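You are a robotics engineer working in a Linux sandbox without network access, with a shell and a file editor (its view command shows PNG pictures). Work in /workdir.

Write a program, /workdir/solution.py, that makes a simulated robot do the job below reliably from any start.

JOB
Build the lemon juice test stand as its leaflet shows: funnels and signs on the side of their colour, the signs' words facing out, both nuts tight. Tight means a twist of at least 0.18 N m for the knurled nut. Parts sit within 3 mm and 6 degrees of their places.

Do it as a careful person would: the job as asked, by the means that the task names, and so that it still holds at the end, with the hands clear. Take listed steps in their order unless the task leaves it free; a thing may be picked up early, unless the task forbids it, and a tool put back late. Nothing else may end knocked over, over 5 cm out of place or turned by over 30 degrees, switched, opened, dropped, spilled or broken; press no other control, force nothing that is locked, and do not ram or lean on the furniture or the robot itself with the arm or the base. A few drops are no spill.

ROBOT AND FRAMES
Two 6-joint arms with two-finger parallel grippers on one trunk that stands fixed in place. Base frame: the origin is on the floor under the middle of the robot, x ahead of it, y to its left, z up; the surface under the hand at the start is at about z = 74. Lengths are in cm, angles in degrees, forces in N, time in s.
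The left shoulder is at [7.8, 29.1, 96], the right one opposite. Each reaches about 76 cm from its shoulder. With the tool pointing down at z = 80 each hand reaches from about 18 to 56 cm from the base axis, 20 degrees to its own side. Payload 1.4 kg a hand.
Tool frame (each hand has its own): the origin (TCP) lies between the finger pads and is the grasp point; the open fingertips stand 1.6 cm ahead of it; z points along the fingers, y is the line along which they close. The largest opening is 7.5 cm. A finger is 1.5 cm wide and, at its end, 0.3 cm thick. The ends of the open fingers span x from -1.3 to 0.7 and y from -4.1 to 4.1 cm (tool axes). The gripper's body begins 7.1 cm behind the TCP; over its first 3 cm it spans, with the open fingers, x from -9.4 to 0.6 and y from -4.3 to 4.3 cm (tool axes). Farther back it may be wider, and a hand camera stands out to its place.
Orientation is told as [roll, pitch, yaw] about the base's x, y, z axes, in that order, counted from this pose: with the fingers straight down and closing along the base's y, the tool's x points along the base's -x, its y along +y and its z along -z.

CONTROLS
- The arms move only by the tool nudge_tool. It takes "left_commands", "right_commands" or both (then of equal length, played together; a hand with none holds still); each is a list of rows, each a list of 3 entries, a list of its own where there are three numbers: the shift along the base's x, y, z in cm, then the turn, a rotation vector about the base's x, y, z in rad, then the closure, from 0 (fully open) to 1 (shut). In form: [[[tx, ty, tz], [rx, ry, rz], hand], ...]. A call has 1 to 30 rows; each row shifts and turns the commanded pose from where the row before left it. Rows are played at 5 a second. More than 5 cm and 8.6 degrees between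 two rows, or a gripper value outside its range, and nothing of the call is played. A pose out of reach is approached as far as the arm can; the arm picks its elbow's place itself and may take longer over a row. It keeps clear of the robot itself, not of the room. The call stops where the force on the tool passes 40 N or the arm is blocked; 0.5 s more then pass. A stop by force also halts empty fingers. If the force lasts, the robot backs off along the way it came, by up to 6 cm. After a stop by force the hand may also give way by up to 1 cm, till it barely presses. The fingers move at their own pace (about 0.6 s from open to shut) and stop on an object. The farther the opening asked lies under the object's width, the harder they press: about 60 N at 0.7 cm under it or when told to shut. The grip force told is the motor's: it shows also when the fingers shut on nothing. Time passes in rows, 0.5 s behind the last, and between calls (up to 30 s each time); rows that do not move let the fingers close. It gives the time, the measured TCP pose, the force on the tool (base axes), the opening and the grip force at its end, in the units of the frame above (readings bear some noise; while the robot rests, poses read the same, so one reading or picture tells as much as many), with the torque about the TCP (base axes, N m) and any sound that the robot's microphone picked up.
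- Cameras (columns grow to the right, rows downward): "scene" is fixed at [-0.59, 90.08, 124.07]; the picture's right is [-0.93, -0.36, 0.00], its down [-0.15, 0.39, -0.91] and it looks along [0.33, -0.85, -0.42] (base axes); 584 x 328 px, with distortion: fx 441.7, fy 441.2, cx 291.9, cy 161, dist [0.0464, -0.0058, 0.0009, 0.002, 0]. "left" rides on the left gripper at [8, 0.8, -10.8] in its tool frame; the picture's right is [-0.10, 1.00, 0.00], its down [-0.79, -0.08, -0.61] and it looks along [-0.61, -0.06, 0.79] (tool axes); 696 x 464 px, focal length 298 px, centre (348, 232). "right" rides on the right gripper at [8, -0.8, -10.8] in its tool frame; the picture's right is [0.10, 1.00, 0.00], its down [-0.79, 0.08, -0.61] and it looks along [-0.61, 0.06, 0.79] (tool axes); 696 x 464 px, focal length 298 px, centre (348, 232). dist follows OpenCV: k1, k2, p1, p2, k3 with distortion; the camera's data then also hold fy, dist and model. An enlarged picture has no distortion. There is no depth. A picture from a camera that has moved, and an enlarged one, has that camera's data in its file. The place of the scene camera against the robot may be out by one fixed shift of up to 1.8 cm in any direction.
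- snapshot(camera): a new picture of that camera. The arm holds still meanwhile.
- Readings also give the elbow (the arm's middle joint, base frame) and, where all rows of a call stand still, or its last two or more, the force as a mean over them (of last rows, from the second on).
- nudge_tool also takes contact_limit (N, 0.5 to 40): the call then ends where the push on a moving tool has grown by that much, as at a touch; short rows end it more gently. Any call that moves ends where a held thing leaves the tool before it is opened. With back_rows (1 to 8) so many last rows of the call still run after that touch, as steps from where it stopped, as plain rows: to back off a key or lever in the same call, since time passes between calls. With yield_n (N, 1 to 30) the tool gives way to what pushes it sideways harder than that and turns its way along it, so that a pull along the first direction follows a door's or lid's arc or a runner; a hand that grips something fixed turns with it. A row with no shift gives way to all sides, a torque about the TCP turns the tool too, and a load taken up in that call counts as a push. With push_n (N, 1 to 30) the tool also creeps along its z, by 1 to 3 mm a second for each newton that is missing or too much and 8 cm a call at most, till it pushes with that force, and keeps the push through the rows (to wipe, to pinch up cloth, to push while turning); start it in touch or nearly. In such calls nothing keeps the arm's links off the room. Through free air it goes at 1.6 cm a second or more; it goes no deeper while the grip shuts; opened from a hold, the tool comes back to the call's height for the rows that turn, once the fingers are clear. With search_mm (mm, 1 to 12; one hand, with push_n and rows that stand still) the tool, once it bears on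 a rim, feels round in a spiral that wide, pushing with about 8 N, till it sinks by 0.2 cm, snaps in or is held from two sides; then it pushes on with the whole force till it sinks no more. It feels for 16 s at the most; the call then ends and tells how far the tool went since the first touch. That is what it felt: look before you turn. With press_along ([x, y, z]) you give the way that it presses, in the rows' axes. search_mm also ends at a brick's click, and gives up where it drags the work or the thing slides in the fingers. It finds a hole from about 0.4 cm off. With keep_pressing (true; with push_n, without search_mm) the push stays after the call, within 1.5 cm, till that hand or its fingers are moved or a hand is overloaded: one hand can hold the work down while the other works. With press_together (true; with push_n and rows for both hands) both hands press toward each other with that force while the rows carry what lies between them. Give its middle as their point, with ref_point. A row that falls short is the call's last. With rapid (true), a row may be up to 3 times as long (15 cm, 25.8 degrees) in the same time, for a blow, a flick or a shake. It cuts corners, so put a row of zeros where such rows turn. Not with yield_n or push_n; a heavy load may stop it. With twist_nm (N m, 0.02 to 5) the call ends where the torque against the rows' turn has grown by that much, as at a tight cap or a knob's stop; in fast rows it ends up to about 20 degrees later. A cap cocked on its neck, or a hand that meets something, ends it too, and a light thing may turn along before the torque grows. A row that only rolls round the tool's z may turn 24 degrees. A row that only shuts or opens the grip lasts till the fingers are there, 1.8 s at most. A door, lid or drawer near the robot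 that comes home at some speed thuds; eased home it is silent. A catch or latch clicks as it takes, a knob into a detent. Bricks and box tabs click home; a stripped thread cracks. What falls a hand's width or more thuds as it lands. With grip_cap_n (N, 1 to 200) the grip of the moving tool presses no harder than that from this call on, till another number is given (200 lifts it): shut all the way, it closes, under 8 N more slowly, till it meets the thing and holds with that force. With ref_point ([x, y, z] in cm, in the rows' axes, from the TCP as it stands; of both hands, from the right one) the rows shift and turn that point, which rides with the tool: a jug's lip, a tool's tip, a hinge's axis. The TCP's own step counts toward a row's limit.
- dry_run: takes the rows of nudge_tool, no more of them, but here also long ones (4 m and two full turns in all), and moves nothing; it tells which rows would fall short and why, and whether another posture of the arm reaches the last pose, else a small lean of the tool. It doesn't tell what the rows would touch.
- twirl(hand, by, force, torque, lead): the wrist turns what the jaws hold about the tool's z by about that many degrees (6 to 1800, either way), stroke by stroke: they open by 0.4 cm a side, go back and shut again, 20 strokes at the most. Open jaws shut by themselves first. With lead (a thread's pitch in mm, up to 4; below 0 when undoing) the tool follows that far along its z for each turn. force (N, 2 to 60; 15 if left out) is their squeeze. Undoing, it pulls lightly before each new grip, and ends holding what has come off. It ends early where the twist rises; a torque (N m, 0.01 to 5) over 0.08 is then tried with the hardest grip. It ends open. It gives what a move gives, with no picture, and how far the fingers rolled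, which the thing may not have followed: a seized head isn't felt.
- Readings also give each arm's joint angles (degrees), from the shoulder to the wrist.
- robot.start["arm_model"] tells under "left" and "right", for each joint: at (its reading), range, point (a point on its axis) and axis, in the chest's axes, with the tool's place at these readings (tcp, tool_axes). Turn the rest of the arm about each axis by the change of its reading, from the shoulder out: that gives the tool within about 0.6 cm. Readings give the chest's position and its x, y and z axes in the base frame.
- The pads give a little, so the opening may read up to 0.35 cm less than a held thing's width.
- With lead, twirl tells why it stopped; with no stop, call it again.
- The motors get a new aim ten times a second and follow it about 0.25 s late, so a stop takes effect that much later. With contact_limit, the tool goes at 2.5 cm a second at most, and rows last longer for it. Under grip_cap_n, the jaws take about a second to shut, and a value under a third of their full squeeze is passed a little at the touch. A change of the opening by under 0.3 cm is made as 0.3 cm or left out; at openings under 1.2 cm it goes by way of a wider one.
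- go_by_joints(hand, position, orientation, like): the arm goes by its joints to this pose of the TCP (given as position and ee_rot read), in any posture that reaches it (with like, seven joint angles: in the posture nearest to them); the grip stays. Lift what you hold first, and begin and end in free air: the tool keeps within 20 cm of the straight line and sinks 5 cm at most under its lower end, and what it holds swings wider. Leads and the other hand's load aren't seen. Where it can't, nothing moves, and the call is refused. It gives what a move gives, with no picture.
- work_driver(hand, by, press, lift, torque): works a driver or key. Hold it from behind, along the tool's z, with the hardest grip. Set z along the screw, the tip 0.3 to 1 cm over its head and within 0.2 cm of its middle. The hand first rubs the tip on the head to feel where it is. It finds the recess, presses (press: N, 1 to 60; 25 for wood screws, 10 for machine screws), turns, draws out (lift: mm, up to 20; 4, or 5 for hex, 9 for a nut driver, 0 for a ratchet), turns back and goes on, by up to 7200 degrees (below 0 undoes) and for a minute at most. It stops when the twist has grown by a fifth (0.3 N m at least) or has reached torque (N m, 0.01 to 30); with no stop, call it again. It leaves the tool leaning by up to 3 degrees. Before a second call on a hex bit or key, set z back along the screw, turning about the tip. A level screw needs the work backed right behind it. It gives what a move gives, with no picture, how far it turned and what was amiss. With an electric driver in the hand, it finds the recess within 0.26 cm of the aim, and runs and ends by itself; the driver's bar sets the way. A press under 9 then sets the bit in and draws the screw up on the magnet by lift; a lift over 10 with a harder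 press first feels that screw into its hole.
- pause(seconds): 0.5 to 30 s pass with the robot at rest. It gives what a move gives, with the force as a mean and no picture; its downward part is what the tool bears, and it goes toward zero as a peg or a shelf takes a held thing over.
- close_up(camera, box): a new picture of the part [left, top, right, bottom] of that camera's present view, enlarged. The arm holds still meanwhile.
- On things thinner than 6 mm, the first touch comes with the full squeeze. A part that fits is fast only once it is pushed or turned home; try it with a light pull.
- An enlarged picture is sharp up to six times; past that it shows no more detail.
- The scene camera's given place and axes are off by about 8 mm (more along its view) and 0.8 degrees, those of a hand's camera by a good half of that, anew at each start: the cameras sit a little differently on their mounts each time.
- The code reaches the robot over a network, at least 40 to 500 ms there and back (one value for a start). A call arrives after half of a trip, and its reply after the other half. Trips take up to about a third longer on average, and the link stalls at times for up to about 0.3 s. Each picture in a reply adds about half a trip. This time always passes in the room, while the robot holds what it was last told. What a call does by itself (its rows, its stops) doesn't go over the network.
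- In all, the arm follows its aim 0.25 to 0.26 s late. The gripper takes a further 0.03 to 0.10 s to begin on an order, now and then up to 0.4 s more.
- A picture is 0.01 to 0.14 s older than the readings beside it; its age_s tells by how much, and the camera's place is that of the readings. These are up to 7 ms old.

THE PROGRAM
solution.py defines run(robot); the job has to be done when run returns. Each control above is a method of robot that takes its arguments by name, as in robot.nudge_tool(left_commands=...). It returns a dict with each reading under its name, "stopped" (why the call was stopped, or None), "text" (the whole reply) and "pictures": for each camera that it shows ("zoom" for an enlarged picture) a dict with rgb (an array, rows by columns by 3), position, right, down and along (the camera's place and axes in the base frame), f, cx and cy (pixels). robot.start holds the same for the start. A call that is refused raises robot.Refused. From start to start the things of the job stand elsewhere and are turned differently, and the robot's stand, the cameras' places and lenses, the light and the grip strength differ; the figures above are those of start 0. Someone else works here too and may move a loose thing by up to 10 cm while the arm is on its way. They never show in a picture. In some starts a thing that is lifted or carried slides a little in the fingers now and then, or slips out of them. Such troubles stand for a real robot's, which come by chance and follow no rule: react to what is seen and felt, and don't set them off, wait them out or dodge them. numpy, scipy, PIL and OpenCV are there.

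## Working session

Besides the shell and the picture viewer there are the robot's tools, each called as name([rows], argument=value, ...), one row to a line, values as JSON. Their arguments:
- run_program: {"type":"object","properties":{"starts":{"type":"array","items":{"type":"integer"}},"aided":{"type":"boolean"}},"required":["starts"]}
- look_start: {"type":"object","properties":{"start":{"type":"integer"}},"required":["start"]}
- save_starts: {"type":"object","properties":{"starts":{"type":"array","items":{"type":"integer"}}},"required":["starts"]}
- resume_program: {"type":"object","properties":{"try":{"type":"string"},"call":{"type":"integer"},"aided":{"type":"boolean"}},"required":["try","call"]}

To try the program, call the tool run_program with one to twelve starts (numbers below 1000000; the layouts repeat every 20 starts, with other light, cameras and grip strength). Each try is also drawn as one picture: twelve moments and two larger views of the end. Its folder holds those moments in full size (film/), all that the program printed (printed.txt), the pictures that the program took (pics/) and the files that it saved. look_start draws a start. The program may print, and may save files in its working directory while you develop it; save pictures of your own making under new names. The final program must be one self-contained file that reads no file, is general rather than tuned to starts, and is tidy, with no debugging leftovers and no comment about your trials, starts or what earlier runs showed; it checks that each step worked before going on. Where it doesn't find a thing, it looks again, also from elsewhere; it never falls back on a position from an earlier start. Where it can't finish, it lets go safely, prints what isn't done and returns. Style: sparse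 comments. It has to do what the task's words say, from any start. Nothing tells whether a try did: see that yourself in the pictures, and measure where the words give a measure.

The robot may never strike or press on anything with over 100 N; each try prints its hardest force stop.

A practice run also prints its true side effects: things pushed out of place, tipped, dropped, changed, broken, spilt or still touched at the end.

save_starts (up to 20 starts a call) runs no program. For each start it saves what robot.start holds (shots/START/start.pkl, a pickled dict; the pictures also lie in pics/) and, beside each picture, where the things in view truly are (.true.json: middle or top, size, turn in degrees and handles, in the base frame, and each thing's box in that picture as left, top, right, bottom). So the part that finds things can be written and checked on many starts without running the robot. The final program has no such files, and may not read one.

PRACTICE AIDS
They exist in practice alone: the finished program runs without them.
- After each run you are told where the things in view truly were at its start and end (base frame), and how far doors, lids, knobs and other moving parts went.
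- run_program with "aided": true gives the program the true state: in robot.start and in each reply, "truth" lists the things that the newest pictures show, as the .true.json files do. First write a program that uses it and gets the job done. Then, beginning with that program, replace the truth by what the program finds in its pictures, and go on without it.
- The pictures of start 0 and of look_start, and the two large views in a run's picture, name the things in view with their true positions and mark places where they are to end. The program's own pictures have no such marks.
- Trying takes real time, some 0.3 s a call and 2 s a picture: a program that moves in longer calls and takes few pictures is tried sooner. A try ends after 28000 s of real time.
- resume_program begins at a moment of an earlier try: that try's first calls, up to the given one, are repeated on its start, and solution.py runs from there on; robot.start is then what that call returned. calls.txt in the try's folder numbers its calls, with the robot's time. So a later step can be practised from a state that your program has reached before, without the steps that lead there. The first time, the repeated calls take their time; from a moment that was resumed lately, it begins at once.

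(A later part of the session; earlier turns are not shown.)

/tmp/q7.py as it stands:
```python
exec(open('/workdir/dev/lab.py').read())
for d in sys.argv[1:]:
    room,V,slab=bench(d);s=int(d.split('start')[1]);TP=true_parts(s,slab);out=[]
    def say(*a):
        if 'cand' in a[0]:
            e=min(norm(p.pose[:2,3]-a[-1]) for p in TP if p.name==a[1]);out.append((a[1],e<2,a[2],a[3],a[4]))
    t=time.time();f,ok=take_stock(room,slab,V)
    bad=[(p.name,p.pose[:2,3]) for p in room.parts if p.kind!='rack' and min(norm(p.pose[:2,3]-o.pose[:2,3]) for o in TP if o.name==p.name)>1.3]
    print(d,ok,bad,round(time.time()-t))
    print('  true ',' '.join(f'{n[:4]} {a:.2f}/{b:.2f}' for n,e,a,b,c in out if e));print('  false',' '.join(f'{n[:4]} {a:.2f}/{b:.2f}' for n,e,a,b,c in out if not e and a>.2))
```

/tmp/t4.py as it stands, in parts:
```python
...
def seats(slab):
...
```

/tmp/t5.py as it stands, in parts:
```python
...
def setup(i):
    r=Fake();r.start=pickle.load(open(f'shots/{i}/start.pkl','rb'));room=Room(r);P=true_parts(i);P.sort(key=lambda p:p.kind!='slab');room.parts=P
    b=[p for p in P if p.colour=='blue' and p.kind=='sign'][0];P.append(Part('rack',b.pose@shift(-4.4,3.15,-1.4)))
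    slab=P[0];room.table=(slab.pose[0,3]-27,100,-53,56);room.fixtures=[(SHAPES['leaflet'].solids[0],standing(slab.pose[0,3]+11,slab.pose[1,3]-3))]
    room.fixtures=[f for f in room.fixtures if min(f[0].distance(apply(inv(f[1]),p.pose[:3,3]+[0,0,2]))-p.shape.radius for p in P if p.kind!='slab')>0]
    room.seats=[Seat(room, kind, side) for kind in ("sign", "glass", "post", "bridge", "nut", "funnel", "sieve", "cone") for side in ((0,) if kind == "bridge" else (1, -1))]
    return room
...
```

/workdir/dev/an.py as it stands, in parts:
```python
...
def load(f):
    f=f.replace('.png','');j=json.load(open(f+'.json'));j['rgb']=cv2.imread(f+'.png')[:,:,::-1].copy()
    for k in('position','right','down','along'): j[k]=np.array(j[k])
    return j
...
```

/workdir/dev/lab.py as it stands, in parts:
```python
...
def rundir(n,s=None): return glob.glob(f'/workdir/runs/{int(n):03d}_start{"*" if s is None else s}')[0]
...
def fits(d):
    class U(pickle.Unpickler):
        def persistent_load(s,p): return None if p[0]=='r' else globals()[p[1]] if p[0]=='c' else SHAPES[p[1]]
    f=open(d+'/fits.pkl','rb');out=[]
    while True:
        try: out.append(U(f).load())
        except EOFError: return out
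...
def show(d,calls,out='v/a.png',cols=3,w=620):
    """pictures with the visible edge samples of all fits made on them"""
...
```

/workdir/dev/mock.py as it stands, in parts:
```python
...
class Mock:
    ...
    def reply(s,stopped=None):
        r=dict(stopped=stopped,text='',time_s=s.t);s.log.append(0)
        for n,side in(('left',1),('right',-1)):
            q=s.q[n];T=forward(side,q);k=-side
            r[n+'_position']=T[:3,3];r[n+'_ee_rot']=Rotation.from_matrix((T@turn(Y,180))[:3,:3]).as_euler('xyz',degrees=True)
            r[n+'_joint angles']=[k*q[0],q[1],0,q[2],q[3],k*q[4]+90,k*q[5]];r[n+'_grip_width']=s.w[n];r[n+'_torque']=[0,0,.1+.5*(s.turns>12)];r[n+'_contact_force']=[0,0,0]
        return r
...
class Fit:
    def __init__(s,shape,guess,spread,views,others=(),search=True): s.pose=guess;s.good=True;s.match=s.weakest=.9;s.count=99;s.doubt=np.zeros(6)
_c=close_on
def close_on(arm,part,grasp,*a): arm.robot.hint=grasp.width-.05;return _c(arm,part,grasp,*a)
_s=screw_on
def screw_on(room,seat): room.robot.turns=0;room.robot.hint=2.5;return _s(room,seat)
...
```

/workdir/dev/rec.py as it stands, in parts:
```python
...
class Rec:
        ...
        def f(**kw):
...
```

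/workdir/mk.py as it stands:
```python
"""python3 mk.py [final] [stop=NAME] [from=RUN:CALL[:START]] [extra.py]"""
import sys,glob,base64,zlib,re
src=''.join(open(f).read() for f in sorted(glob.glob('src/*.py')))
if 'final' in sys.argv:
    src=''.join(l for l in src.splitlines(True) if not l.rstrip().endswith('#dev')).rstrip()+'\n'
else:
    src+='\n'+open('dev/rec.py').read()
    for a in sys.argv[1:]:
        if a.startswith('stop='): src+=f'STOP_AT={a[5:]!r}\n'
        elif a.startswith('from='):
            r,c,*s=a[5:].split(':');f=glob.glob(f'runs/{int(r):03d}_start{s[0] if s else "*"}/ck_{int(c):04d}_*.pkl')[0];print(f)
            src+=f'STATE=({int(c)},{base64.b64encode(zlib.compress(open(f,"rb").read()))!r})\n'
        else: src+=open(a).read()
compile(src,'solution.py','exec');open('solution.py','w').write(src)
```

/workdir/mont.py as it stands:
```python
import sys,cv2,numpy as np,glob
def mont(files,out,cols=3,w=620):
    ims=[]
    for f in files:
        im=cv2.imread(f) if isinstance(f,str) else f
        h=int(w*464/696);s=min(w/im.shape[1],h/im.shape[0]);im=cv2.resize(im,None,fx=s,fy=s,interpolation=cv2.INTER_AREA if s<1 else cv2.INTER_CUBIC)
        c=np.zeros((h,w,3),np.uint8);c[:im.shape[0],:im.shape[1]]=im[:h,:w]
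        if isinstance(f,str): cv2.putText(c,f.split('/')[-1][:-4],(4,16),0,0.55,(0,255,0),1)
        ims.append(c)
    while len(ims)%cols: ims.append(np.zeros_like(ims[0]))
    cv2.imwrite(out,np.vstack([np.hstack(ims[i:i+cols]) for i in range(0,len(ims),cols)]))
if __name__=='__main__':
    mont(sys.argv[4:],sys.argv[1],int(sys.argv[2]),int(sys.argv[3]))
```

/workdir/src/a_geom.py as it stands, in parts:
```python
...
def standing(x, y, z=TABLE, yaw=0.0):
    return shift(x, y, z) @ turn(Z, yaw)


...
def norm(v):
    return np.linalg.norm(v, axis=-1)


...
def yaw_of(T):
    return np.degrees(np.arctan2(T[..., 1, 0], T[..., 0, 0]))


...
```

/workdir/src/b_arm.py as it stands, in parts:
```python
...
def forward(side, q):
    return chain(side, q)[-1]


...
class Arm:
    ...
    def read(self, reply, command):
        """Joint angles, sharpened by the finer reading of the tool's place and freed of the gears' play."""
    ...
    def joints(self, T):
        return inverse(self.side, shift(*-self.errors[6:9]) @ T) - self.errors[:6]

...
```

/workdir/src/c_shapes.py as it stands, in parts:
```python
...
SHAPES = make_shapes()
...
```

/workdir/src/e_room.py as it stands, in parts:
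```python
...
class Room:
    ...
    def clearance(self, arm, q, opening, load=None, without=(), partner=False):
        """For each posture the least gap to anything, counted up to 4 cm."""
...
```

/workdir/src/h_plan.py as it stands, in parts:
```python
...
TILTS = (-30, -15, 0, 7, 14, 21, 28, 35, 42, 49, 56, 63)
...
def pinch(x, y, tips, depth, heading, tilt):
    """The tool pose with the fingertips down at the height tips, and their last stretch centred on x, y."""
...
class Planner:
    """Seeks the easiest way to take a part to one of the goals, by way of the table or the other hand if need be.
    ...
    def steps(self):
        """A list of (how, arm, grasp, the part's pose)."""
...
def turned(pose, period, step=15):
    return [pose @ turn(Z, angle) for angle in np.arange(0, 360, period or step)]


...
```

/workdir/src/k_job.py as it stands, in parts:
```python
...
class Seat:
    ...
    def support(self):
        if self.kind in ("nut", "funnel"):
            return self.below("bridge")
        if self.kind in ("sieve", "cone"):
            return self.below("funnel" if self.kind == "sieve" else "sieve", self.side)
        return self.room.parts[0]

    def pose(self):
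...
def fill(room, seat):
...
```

```bash
cd /workdir && (python3 /tmp/q7.py runs/032_start{1,14,17,2} > /tmp/o1.txt 2>&1 & python3 /tmp/q7.py runs/032_start{4,6} runs/035_start{3,11} > /tmp/o2.txt 2>&1; wait); cut -c1-230 /tmp/o1.txt /tmp/o2.txt; python3 dev/mock.py 2 2>&1 | tail -7 | cut -c1-200
```

```text
runs/032_start1 True [] 19
  true  red  0.94/0.53 blue 0.90/0.48 cone 0.91/0.58 cone 0.91/0.53 siev 0.70/0.51 siev 0.68/0.60 nut 0.73/0.51 nut 0.71/0.66 nut 0.22/0.48 nut 0.15/0.52 glas 0.93/0.48 glas 0.86/0.49
  false cone 0.34/0.22 cone 0.29/0.14 siev 0.38/0.13 siev 0.37/0.18 glas 0.47/0.15 glas 0.41/0.20
runs/032_start14 True [] 26
  true  red  0.94/0.52 blue 0.91/0.47 cone 0.91/0.57 cone 0.82/0.65 siev 0.65/0.69 siev 0.60/0.60 nut 0.71/0.68 nut 0.60/0.78 nut 0.28/0.68 nut 0.15/0.65 glas 0.69/0.63 glas 0.66/0.63
  false cone 0.25/0.17 cone 0.23/0.19 siev 0.40/0.14 siev 0.26/0.11 glas 0.39/0.16 glas 0.39/0.22
runs/032_start17 True [] 37
  true  red  0.95/0.57 blue 0.89/0.53 cone 0.91/0.65 cone 0.85/0.69 siev 0.67/0.75 siev 0.61/0.68 nut 0.75/0.66 nut 0.60/0.57 nut 0.19/0.65 nut 0.18/0.57 glas 0.80/0.42 glas 0.73/0.46
  false cone 0.35/0.31 cone 0.30/0.14 siev 0.39/0.13 siev 0.22/0.21 glas 0.51/0.21 glas 0.30/0.12
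runs/032_start2 True [] 39
  true  red  0.92/0.54 blue 0.90/0.59 cone 0.88/0.53 cone 0.85/0.53 siev 0.67/0.66 siev 0.64/0.56 nut 0.72/0.61 nut 0.57/0.76 nut 0.23/0.61 nut 0.16/0.76 glas 0.88/0.48 glas 0.71/0.60
  false cone 0.34/0.19 cone 0.31/0.26 siev 0.39/0.17 glas 0.46/0.16 glas 0.46/0.24
runs/032_start4 True [] 19
  true  red  0.94/0.38 blue 0.89/0.48 cone 0.89/0.53 cone 0.87/0.64 siev 0.68/0.72 siev 0.62/0.61 nut 0.74/0.53 nut 0.71/0.37 nut 0.28/0.53 nut 0.22/0.39 glas 0.74/0.37 glas 0.64/0.43
  false cone 0.32/0.18 cone 0.26/0.15 siev 0.44/0.13 siev 0.26/0.13 glas 0.37/0.16 glas 0.35/0.17
runs/032_start6 True [] 30
  true  red  0.94/0.53 blue 0.89/0.42 cone 0.93/0.51 cone 0.87/0.56 siev 0.67/0.61 siev 0.61/0.51 nut 0.73/0.57 nut 0.71/0.74 nut 0.20/0.56 nut 0.16/0.74 glas 0.77/0.55 glas 0.76/0.54
  false cone 0.27/0.26 cone 0.26/0.19 siev 0.40/0.12 siev 0.34/0.19 glas 0.43/0.18 glas 0.38/0.14
runs/035_start3 True [] 44
  true  red  0.96/0.57 blue 0.93/0.57 cone 0.93/0.54 cone 0.92/0.58 siev 0.69/0.60 siev 0.66/0.59 nut 0.62/0.57 nut 0.58/0.56 nut 0.20/0.57 nut 0.16/0.55 glas 0.86/0.53 glas 0.83/0.52
  false cone 0.34/0.19 cone 0.28/0.21 siev 0.37/0.10 siev 0.32/0.24 glas 0.47/0.21 glas 0.44/0.22
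runs/035_start11 True [] 39
  true  red  0.93/0.49 blue 0.93/0.54 cone 0.90/0.60 cone 0.76/0.52 siev 0.62/0.62 siev 0.62/0.48 nut 0.73/0.63 nut 0.70/0.68 nut 0.24/0.63 nut 0.14/0.67 glas 0.92/0.40 glas 0.69/0.52
  false cone 0.25/0.21 cone 0.23/0.18 siev 0.59/0.11 siev 0.43/0.14 glas 0.57/0.19 glas 0.52/0.22
    fill(room, seat)
    ~~~~^^^^^^^^^^^^
  File "/workdir/src/k_job.py", line 97, in fill
    raise Trouble(f"the {part.name} could not be put in its place")
Trouble: the blue funnel could not be put in its place

layout 2 sim 1287 calls 891 cpu 28
```

```bash
cd /workdir && python3 dev/mock.py 2 2>&1 | grep -A8 -m1 "blue funnel" | cut -c1-160; python3 dev/mock.py 2 2>&1 | grep  "TROUBLE" | sort | uniq -c
```

```text
1027.8000000000038 715 blue funnel [('pick', 'right', 21, [ 63.08, -25.76])), ('table', 'right', 21, [31., -2.])), ('pick', 'left', 7, [31., -2.])), ('seat', 'l
1045.7000000000035 729 blue funnel [('table', 'right', 19, [31., -2.])), ('pick', 'left', 7, [31., -2.])), ('seat', 'left', 7, [48.52, 14.44]))]
1066.0000000000034 738 blue funnel [('pick', 'left', 7, [31.14, -2.  ])), ('seat', 'left', 7, [48.52, 14.44]))]
1089.3000000000031 752 blue funnel [('seat', 'left', 5, [48.52, 14.44]))]
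    TROUBLE the arm did not get there
1100.7000000000032 754 blue funnel [('table', 'left', 5, [31., 16.])), ('pick', 'left', 14, [31., 16.])), ('seat', 'left', 14, [48.52, 14.44]))]
    TROUBLE the arm did not get there
1105.8000000000031 755 blue funnel [('table', 'left', 5, [31., 16.])), ('pick', 'left', 14, [31., 16.])), ('seat', 'left', 14, [48.52, 14.44]))]
1117.8000000000031 763 blue funnel [('pick', 'left', 14, [31.51, 15.96])), ('seat', 'left', 14, [48.52, 14.44]))]
     10     TROUBLE the arm did not get there
      1     TROUBLE the nut does not go in
```

```bash
cd /workdir && python3 - <<'E'
s=open('dev/mock.py').read()
s=s.replace("        r=dict(stopped=stopped,text='',time_s=s.t);s.log.append(0)\n","        r=dict(stopped=stopped,text='',time_s=s.t);s.log.append(0)\n        if stopped: s.cmd={n:forward(k,s.q[n]) for n,k in(('left',1),('right',-1))}\n")
s=s.replace("s.match=s.weakest=.9;","s.match=s.weakest=.9;s.match=np.random.choice([.2,.9]) if shape is SHAPES['socket'] else .9;")
open('dev/mock.py','w').write(s)
E
python3 dev/mock.py 2 2>&1 | tail -14 | cut -c1-170
```

```text
  File "/workdir/dev/mock.py", line 49, in <module>
    try: build(room)
         ~~~~~^^^^^^
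  File "/workdir/src/k_job.py", line 103, in build
    fill(room, seat)
    ~~~~^^^^^^^^^^^^
  File "/workdir/src/k_job.py", line 96, in fill
    make_way(room, part, goals)
    ~~~~~~~~^^^^^^^^^^^^^^^^^^^
  File "/workdir/src/k_job.py", line 83, in make_way
    raise Trouble(f"no grasp gets the {part.name} to its place")
Trouble: no grasp gets the cone to its place

layout 2 sim 917 calls 595 cpu 33
```

```bash
cd /workdir && cat > /tmp/u5.py <<'E'
exec(open('/tmp/t5.py').read().split("if __name__")[0])
room=setup(2)
for seat in room.seats[:-2]:
    T=seat.pose();p=min([p for p in room.parts if (p.kind,p.colour)==(seat.kind,seat.colour) and not p.done],key=lambda p:norm(p.pose[:2,3]-T[:2,3]));p.pose=T;p.done=True;seat.part=p
seat=room.seats[-2];T=seat.pose();print(T[:3,3],seat.support.pose[:3,3]);c=[p for p in room.parts if p.kind=='cone'][0];arm=room.arms[1]
for tips in(1.15,1.3):
  print([round(float(room.clearance(arm,arm.joints(T@pinch(0,0,tips,1.0,105,t)),6.6,without=[c])[0]),2) for t in TILTS])
E
python3 /tmp/u5.py
```

```text
[48.53  3.54 89.9 ] [48.53  3.54 89.6 ]
[nan, nan, nan, nan, nan, nan, 0.97, 0.98, 0.98, 0.98, 0.98, 0.98]
[nan, nan, nan, nan, nan, nan, 1.12, 1.13, 1.13, 1.13, 1.13, 1.13]
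```

```bash
cd /workdir && python3 dev/mock.py 2 2>&1 | grep "cone\|TROUBLE" | cut -c1-200 | head -12; cat >> /tmp/u5.py <<'E'
for seat in room.seats[-2:]:
  for c in [p for p in room.parts if p.kind=='cone']:
    P=Planner(room,c,turned(seat.pose(),30));print(c.pose[:2,3],np.isfinite(P.cost[0]).sum(1),np.isfinite(P.cost[1:]).sum((0,2)),end=' ')
    try: P.steps();print(P.total)
    except NoWay: print('no',np.isfinite(P.cost[0]).sum(1),np.isfinite(P.cost[1:13]).sum((0,2)))
E
python3 /tmp/u5.py | tail -4
```

```text
NoWay: no grasp gets the cone to its place
Trouble: no grasp gets the cone to its place
[ 29.8 -19.7] [37 73] [372 312] 1.2603465645903955
[ 26.3 -28.1] [17 66] [372 312] 1.843562581140182
[ 29.8 -19.7] [37 73] [516 120] 1.0585341105602335
[ 26.3 -28.1] [17 66] [516 120] 1.772119612645112
```

```bash
cd /workdir && python3 - <<'E'
s=open('dev/mock.py').read()
s=s.replace("_s=screw_on","_f=fill\ndef fill(room,seat):\n    _f(room,seat);p=seat.part;p.pose=standing(*seat.pose()[:3,3],yaw_of(p.pose))\n_s=screw_on")
open('dev/mock.py','w').write(s)
E
python3 dev/mock.py 2 2>&1 | tail -8 | cut -c1-170; python3 mk.py
```

```text
  File "/workdir/src/k_job.py", line 96, in fill
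    make_way(room, part, goals)
    ~~~~~~~~^^^^^^^^^^^^^^^^^^^
  File "/workdir/src/k_job.py", line 83, in make_way
    raise Trouble(f"no grasp gets the {part.name} to its place")
Trouble: no grasp gets the nut to its place

layout 2 sim 262 calls 234 cpu 181
```

run_program(starts=[2,9], aided=true)

```text
start 2: the program ran to its end; ended at 986 s after 523 calls; force stops 0; side effects: none; picture: runs/038_start2/film.png
truly, at the start (base frame, cm): marble slab middle [47.9, 8.8, 75.1], turned -94.0 degrees; funnel bridge middle [32.6, 8.6, 74.6], turned -101.0 degrees; square post middle [49.1, 39.5, 81.4], turned -84.0 degrees; test glass middle [22.8, 22.5, 77.8], turned 170.0 degrees; blue sign middle [44.2, 31.0, 77.7], turned -84.0 degrees; blue funnel middle [63.2, -26.7, 76.7], turned 7.0 degrees; pip sieve middle [39.8, -14.0, 75.6], turned -93.0 degrees; reamer cone middle [29.8, -19.7, 76.7], turned 104.0 degrees; square post middle [49.9, 32.4, 81.4], turned -84.0 degrees; test glass middle [59.0, 50.7, 77.8], turned 119.0 degrees; red sign middle [43.2, 39.7, 77.7], turned -84.0 degrees; red funnel middle [51.6, -12.6, 76.7], turned -93.0 degrees; pip sieve middle [40.3, -30.5, 75.6], turned 64.0 degrees; reamer cone middle [26.3, -28.1, 76.7], turned -52.0 degrees; knurled nut middle [22.8, 14.8, 74.8], turned -20.0 degrees; knurled nut middle [30.6, 26.9, 74.8], turned -155.0 degrees
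truly, at the end (base frame, cm): marble slab middle [47.9, 8.8, 75.1], turned -94.0 degrees; funnel bridge middle [48.9, 8.7, 87.0], turned -94.0 degrees; square post middle [49.8, 21.2, 81.6], turned -94.0 degrees; test glass middle [48.5, 3.6, 79.3], turned 136.0 degrees; blue sign middle [44.5, 19.8, 77.5], turned -94.0 degrees; blue funnel middle [63.2, -26.7, 76.7], turned 7.0 degrees; pip sieve middle [39.8, -14.0, 75.6], turned -93.0 degrees; square post middle [48.1, -3.8, 81.6], turned -96.0 degrees; test glass middle [49.2, 13.9, 79.3], turned 86.0 degrees; red sign middle [43.0, -1.6, 77.5], turned -94.0 degrees; red funnel middle [51.6, -12.6, 76.7], turned -93.0 degrees; pip sieve middle [40.3, -30.5, 75.6], turned 64.0 degrees; reamer cone middle [26.3, -28.1, 76.7], turned -52.0 degrees; knurled nut middle [48.1, -3.8, 88.4], turned 4.0 degrees; knurled nut middle [30.6, 26.9, 74.8], turned -155.0 degrees; leaflet middle [70.8, 9.8, 87.3], turned -85.0 degrees
Traceback (most recent call last):
  File "solution.py", line 2069, in run
    else: _run(r)
          ~~~~^^^
  File "solution.py", line 2005, in run
    build(room)
    ~~~~~^^^^^^
  File "solution.py", line 1995, in build
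    screw_on(room, seat)
    ~~~~~~~~^^^^^^^^^^^^
  File "solution.py", line 1890, in screw_on
    raise Trouble("the nut does not get tight")
<run_path>.Trouble: the nut does not get tight

start 9: the program ran to its end; ended at 1960 s after 1058 calls; force stops 0; side effects: none; picture: runs/038_start9/film.png
truly, at the start (base frame, cm): marble slab middle [55.0, 8.3, 75.1], turned -81.0 degrees; funnel bridge middle [39.3, 5.6, 74.6], turned -97.0 degrees; square post middle [55.7, 37.7, 81.4], turned -90.0 degrees; test glass middle [38.8, 44.4, 77.8], turned 39.0 degrees; blue sign middle [49.9, 29.7, 77.7], turned -90.0 degrees; blue funnel middle [59.5, -37.7, 76.7], turned 129.0 degrees; pip sieve middle [41.3, -17.3, 75.6], turned -75.0 degrees; reamer cone middle [28.9, -10.3, 76.7], turned 172.0 degrees; square post middle [55.7, 30.5, 81.4], turned -90.0 degrees; test glass middle [32.5, 25.1, 77.8], turned 109.0 degrees; red sign middle [49.9, 38.5, 77.7], turned -90.0 degrees; red funnel middle [57.1, -14.4, 76.7], turned -80.0 degrees; pip sieve middle [40.6, -28.9, 75.6], turned -97.0 degrees; reamer cone middle [29.9, -20.4, 76.7], turned -113.0 degrees; knurled nut middle [38.7, 28.6, 74.8], turned 49.0 degrees; knurled nut middle [28.1, 11.5, 74.8], turned -154.0 degrees
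truly, at the end (base frame, cm): marble slab middle [55.0, 8.3, 75.1], turned -81.0 degrees; funnel bridge middle [56.1, 8.5, 87.0], turned -81.0 degrees; square post middle [54.1, 20.7, 81.6], turned -83.0 degrees; test glass middle [55.2, 13.6, 79.3], turned -13.0 degrees; blue sign middle [49.3, 18.2, 77.5], turned -81.0 degrees; blue funnel middle [54.4, 13.3, 87.9], turned -71.0 degrees; pip sieve middle [57.0, 3.3, 91.2], turned -80.0 degrees; reamer cone middle [57.0, 3.3, 92.7], turned -168.0 degrees; square post middle [57.9, -3.9, 81.6], turned -83.0 degrees; test glass middle [56.7, 3.3, 79.3], turned 117.0 degrees; red sign middle [52.4, -3.0, 77.5], turned -81.0 degrees; red funnel middle [56.0, 3.1, 87.9], turned -80.0 degrees; pip sieve middle [55.3, 13.6, 91.2], turned 19.0 degrees; reamer cone middle [55.3, 13.6, 92.7], turned -69.0 degrees; knurled nut middle [54.1, 20.7, 88.4], turned 4.0 degrees; knurled nut middle [57.9, -3.9, 88.4], turned 142.0 degrees
```

```bash
cd /workdir; awk '/nut \[\(.seat/,0' runs/038_start2/say.txt | grep "stroke\|gap\|tighten\|STOP\|SOUND\|TRUE\|result" | sed -e "s/('knurled nut', \[30[^)]*)//" -e 's/stopped in row//' -e 's/; the commanded.*//' | cut -c1-120 | head -70 | tr '\n' '|' | sed -e 's/  */ /g' | fold -w 4000; echo; echo; grep "^CK\|TROUBLE\|SOUND\|DROP" runs/038_start9/say.txt | tr '\n' '|' | cut -c1-1500
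```

```text
 TRUE [('knurled nut', [48.0, -3.7, 89.0], 7.0, 0), ]| result [ 0.14 -0.06 0.01 -0.73 -0.5 120.13]| TRUE [('knurled nut', [48.0, -3.8, 89.0], 7.0, 0), ]| TRUE [('knurled nut', [48.0, -3.8, 89.0], 7.0, 0), ]| TRUE [('knurled nut', [48.0, -3.8, 89.0], 7.0, 0), ]| gap 0.5912680442129442| stroke 139 2.52 [0.05, -0.02, 0.07]| stroke 139 2.52 [0.05, 0.02, 0.08]| stroke 140 2.46 [0.08, -0.02, 0.08]| TRUE [('knurled nut', [48.1, -3.8, 88.9], -52.0, 0), ]| gap 0.6268766253068975| stroke 139 2.35 [0.13, 0.03, 0.1]| stroke 139 2.38 [0.12, 0.03, 0.07]| stroke 139 2.38 [0.13, -0.02, 0.07]| TRUE [('knurled nut', [48.1, -3.7, 88.8], -107.0, 0), ]| gap 0.4490687252265445| stroke 139 2.38 [0.08, -0.04, 0.1]| stroke 139 2.38 [0.09, 0.0, 0.12]| stroke 139 2.38 [0.14, -0.04, 0.1]| TRUE [('knurled nut', [48.1, -3.7, 88.6], -152.0, 0), ]| gap 0.35788070297512886| stroke 139 2.38 [0.11, 0.02, 0.09]| stroke 139 2.38 [0.14, -0.01, 0.12]| stroke 139 2.35 [0.1, -0.04, 0.06]| TRUE [('knurled nut', [47.9, -4.7, 88.5], 164.0, 4), ]| gap -0.0014558831362819769| stroke 140 0.0 [0.08, -0.05, 0.07]| stroke 140 0.0 [0.07, -0.01, 0.06]| stroke 140 0.0 [0.1, 0.02, 0.08]| TRUE [('knurled nut', [47.8, -4.7, 88.6], 163.0, 5), ]| gap -0.04404500793132515| stroke 140 0.0 [0.06, 0.01, 0.05]| stroke 140 0.0 [0.07, -0.01, 0.08]| stroke 140 0.0 [0.14, -0.02, 0.06]| TRUE [('knurled nut', [48.1, -3.8, 88.5], 161.0, 0), ]| gap 0.137619936238201| stroke 140 0.0 [0.07, -0.03, 0.02]| stroke 140 0.0 [0.13, -0.04, 0.07]| STOP 495 1 (right hand): the held thing left the tool| stroke 140 0.0 [0.08, -0.05, 0.09]| TRUE [('knurled nut', [48.1, -3.8, 88.5], 156.0, 0), ]| gap 0.12954916097878877| stroke 139 2.38 [0.12, 0.01, 0.11]| stroke 139 2.38 [0.15, 0.01, 0.15]| stroke 139 2.38 [0.05, 0.01, 0.14]| TRUE [('knurled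 nut', [48.0, -3.8, 88.4], 119.0, 0), ]| gap 0.05200226273834685| stroke 138 2.49 [0.09, 0.03, 0.23]|

CK 46 survey 93.0 85|CK 80 sign1 164.9 134|CK 114 sign-1 208.7 166|CK 144 glass1 251.0 192|CK 180 glass-1 303.1 226|CK 219 post1 359.2 252|CK 252 post-1 404.6 291|    TROUBLE a pose is out of reach|CK 382 bridge0 585.6 473|CK 590 nut1 1060.3 827|CK 758 nut-1 1445.8 1171|CK 797 funnel1 1502.8 1224|CK 860 funnel-1 1606.6 1305|    TROUBLE the arm did not get there|    TROUBLE the arm did not get there|CK 916 sieve1 1711.0 1358|CK 974 sieve-1 1805.0 1408|CK 1017 cone1 1883.4 1469|CK 1058 cone-1 1960.0 1533|
```

```bash
cd /workdir && awk '/blue funnel \[\(/,/CK/' runs/038_start9/say.txt | tail -32 | sed -e "s/('red funnel[^)]*)//" -e "s/('funnel bridge[^)]*)//" | cut -c1-150; awk '/CK.*sieve-1/,0' runs/038_start9/say.txt | grep "socket\|probe\|wiggle\|down\|seen\|result\|^[0-9]" | cut -c1-140
```

```text
    held blue funnel 0.81 0.6 104 [-0.02 -0.16 -0.15  1.62  0.29 -0.49]
    held blue funnel 0.81 0.58 104 [-0.01 -0.02  0.01  0.13 -0.04 -0.06]
1520.9 808 blue funnel [('table', 'right', 14, [40. , -2.5])), ('pick', 'left', 35, [40. , -2.5])), ('seat', 'left', 35, [56.39, 13.12]))]
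    held blue funnel 0.83 0.57 104 [-0.01 -0.01 -0.    0.12 -0.03 -0.04]
    set [-0.13  0.04 -0.15 -0.14  0.19  0.13]
    see blue funnel 0.86 0.63 123 [ 0.06  0.01 -0.05  0.6   0.62  1.18]
1541.0 818 blue funnel [('pick', 'left', 35, [39.93, -2.49])), ('seat', 'left', 35, [56.39, 13.12]))]
    see blue funnel 0.76 0.58 167 [-0.11 -0.75  0.11 -0.86 -0.5   0.21]
    came [ 0.1  -0.03  0.03 -0.29  0.34 -1.87]
     trim 3 [ 0.15  0.12  0.03 -0.23  0.36 -2.14]
    width 1.32
    held blue funnel 0.77 0.63 134 [-0.01  0.34  0.03 -1.8  -0.38 -2.27]
    held blue funnel 0.76 0.66 134 [-0.01 -0.    0.01 -0.04 -0.02  0.  ]
1565.3 831 blue funnel [('seat', 'left', 35, [56.39, 13.12]))]
    held blue funnel 0.78 0.68 134 [ 0.   -0.02  0.    0.04  0.02  0.12]
    base bridge 0.82 0.62 222 [-0.11 -0.    0.   -0.47 -0.37 -0.13]
    came [-0.22 -0.02  2.59 -0.06  0.69  0.8 ]
     trim 2 [ 0.11 -0.05 -0.32  0.07 -0.32 -1.46]
    held blue funnel 0.77 0.72 134 [-0.01 -0.01  0.01  0.03 -0.03  0.06]
    base bridge 0.84 0.73 187 [ 0.04 -0.06  0.01  0.1  -0.07 -0.16]
     trim 6 [ 0.    0.21 -0.5   0.96  0.02 -2.08]
    probe 2.4 [-0.05 -0.04  2.39 -0.8   0.47  2.6 ]
    wiggle [-0.15  0.08  1.12 -0.85  1.48  4.07]
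    down [ 0.19  0.08  0.12 -1.    1.13  5.05]
    held blue funnel 0.78 0.77 108 [-0.2  -0.02 -0.04 -0.04 -1.57  0.61]
    base bridge 0.88 0.82 138 [ 0.12 -0.01  0.1  -0.15 -0.02  0.03]
    seen [ 0.26  0.08  0.01 -0.54 -0.51  5.7 ]
    TRUE [, ('blue funnel', [54.6, 13.5, 87.9], -76.0, 1), ]
    see blue funnel 0.76 0.6 148 [ 0.06  0.32 -0.12 -0.16  0.12  0.35]
    result [ 0.2   0.23 -0.22  0.18 -0.1   6.24]
    TRUE [, ('blue funnel', [54.6, 13.5, 87.9], -76.0, 0), ]
CK 860 funnel-1 1606.6 1305
1805.0 975 cone [('pick', 'left', 42, [ 29.56, -10.63])), ('seat', 'left', 42, [58.12,  2.63]))]
1827.1 988 cone [('seat', 'left', 42, [58.12,  2.63]))]
    socket [0.87 0.26 0.24]
1840.3 992 cone [('seat', 'left', 42, [58.12,  2.63]))]
    probe 2.9 [-0.07 -0.01  1.99  0.48  1.24  1.92]
    down [-0.07 -0.02  0.19  0.13  1.23  2.54]
    seen [-0.05  0.01  0.11 -0.01  0.16  3.74]
    result [-0.22  0.06 -0.02  0.43 -0.34  4.18]
1883.4 1018 cone [('pick', 'left', 28, [ 30.38, -20.84])), ('seat', 'left', 28, [56.58, 12.92]))]
1902.6 1030 cone [('seat', 'left', 28, [56.58, 12.92]))]
    socket [0.24 0.2  0.97]
1918.7 1035 cone [('seat', 'left', 28, [56.58, 12.92]))]
    probe 2.9 [-0.14 -0.07  2.47  0.44  0.94  1.5 ]
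    down [-0.1  -0.04  0.29  0.14  0.57  2.26]
    seen [-0.06  0.04  0.12  0.31  0.4   3.59]
    result [-0.07  0.18 -0.    0.25 -0.01  4.37]
```

```bash
cd /workdir && awk '/nut \[\(.seat/,0' runs/038_start2/say.txt | grep "see nut\|base bridge" | tail -22 | cut -c1-90 | tr '\n' '|' | sed 's/  */ /g'; echo; python3 - <<'E'
exec(open('/workdir/dev/lab.py').read())
d=rundir(38,2);F=[f for f in fits(d) if f['kind']=='nut'][-11:]
print([f['views'][0]['call'] for f in F],[f['pose'][:3,3] for f in F])
L=pickle.load(open(d+'/log.pkl','rb'))
c=F[5]['views'][0]['call']
for i in range(c-10,c+8):
    n,kw,r=L[i];print(i,n,len(kw.get('right_commands',[])),r.get('right_position'),r.get('right_ee_rot'),r.get('right_grip_width'),r.get('right_contact_force'))
show(d,[F[4]['views'][0]['call']-1,F[4]['views'][0]['call'],F[5]['views'][0]['call']-1,F[5]['views'][0]['call']],cols=2,w=620)
E
```

```text
 base bridge 0.76 0.64 201 [ 0.03 0.05 0.02 0.02 -0.12 -0.15]| see nut 0.8 0.69 84 [ 0.05 -0.07 0.03 0.22 -0.04 -0. ]| base bridge 0.85 0.75 172 [ 0.06 -0.09 0.03 -0.15 0.75 -0.01]| see nut 0.79 0.71 84 [-0.01 0.01 0.02 0.09 0.16 0. ]| base bridge 0.79 0.68 150 [-0.02 -0.06 0.01 -0.2 -0.13 0.07]| see nut 0.8 0.64 84 [ 0. -0.11 0.09 0.2 0.09 -0. ]| base bridge 0.87 0.57 148 [ 0.04 0.12 -0.04 0.6 0.14 -0.15]| see nut 0.79 0.63 84 [ 0.05 -0.03 -0.01 0.11 0.07 -0. ]| base bridge 0.87 0.63 147 [ 0.06 -0.01 0. -0.01 0.07 0.27]| see nut 0.79 0.61 84 [-0.02 0.11 -0.05 0.27 0.13 0. ]| base bridge 0.88 0.73 147 [-0.01 -0.07 -0.05 -0.1 0.08 0.09]| see nut 0.8 0.62 84 [ 0.01 -0.06 0. 0.19 0.06 -0. ]| base bridge 0.78 0.58 166 [ 0.06 -0.97 0.12 -0.25 -0.22 -0.23]| see nut 0.58 0.46 82 [-0.13 -1.02 -0.07 0.25 0.07 -0. ]| base bridge 0.85 0.76 149 [-0.03 -0.12 0. -0.03 -0.58 -0.55]| see nut 0.58 0.45 79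 [-0.09 -0.08 0.07 0.24 0.11 0. ]| base bridge 0.87 0.74 126 [ 0.18 0.76 -0.07 0.08 0.71 0.38]| see nut 0.76 0.57 84 [ 0.35 0.86 0.22 0.18 0.14 -0. ]| base bridge 0.66 0.22 135 [-0.14 0.3 0.14 -0.44 -0.4 -0.34]| see nut 0.81 0.62 84 [ 0.2 0.03 0.11 0.26 0.18 -0. ]| base bridge 0.84 0.78 133 [ 0.03 0.14 0.02 0.04 -0.11 -0.25]| see nut 0.78 0.6 84 [-0.17 -0.03 0.05 0.27 0.02 0. ]|
[376, 379, 382, 399, 416, 433, 450, 467, 484, 501, 518] [array([47.07, -3.96, 88.13]), array([47.06, -3.95, 88.15]), array([47.06, -4.06, 88.24]), array([47.11, -4.09, 88.11]), array([47.09, -3.98, 87.94]), array([47.1 , -4.04, 87.82]), array([46.97, -5.06, 87.64]), array([46.88, -5.14, 87.6 ]), array([47.23, -4.28, 87.7 ]), array([47.43, -4.26, 87.7 ]), array([47.26, -4.28, 87.63])]
423 nudge_tool 24 [47.27, -2.94, 90.33] [2.7, -18.7, -38.2] 2.38 [-8.6, -7.5, -0.7]
424 nudge_tool 1 [47.26, -2.93, 90.44] [3.1, -18.8, -38.4] 2.38 [7.6, 5.3, 4.1]
425 nudge_tool 1 [47.2, -2.95, 90.34] [3.0, -18.8, -38.3] 3.78 [5.5, 3.2, 1.2]
426 nudge_tool 24 [48.58, -3.94, 90.52] [-2.5, -25.2, 102.9] 3.78 [-9.5, -5.1, -2.2]
427 nudge_tool 1 [48.49, -4.02, 90.56] [-2.1, -25.1, 103.1] 2.38 [-5.6, -1.7, -0.9]
428 nudge_tool 24 [47.2, -2.83, 90.28] [2.6, -18.4, -38.2] 2.38 [-8.4, -6.5, 0.2]
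429 nudge_tool 1 [47.24, -2.78, 90.4] [2.8, -18.4, -38.4] 2.38 [8.1, 5.4, 4.7]
430 nudge_tool 1 [47.06, -2.87, 90.17] [2.3, -18.3, -38.2] 3.78 [6.6, 5.6, 2.6]
431 nudge_tool 24 [48.49, -3.95, 90.44] [-2.5, -25.3, 102.9] 3.78 [-9.7, -4.4, -2.1]
432 snapshot 0 None None None None
433 close_up 0 None None None None
434 nudge_tool 1 [48.48, -3.96, 90.45] [-2.5, -25.4, 103.3] 2.38 [-4.8, -1.8, 0.3]
435 nudge_tool 24 [47.3, -2.96, 90.14] [2.7, -18.3, -38.1] 2.38 [-8.6, -7.0, -0.3]
436 nudge_tool 1 [47.33, -2.99, 90.27] [3.1, -18.4, -38.4] 2.38 [8.0, 5.6, 4.1]
437 nudge_tool 1 [47.18, -3.09, 90.07] [2.7, -18.2, -38.3] 3.78 [5.2, 3.9, 1.4]
438 nudge_tool 24 [48.47, -4.14, 90.53] [-2.4, -25.2, 102.8] 3.78 [-9.9, -3.5, -3.1]
439 nudge_tool 1 [48.42, -4.19, 90.49] [-2.1, -25.1, 103.1] 2.38 [-10.7, -4.2, 0.3]
440 nudge_tool 24 [47.2, -2.88, 90.23] [3.0, -18.3, -38.0] 2.38 [-8.2, -7.0, -0.1]
```

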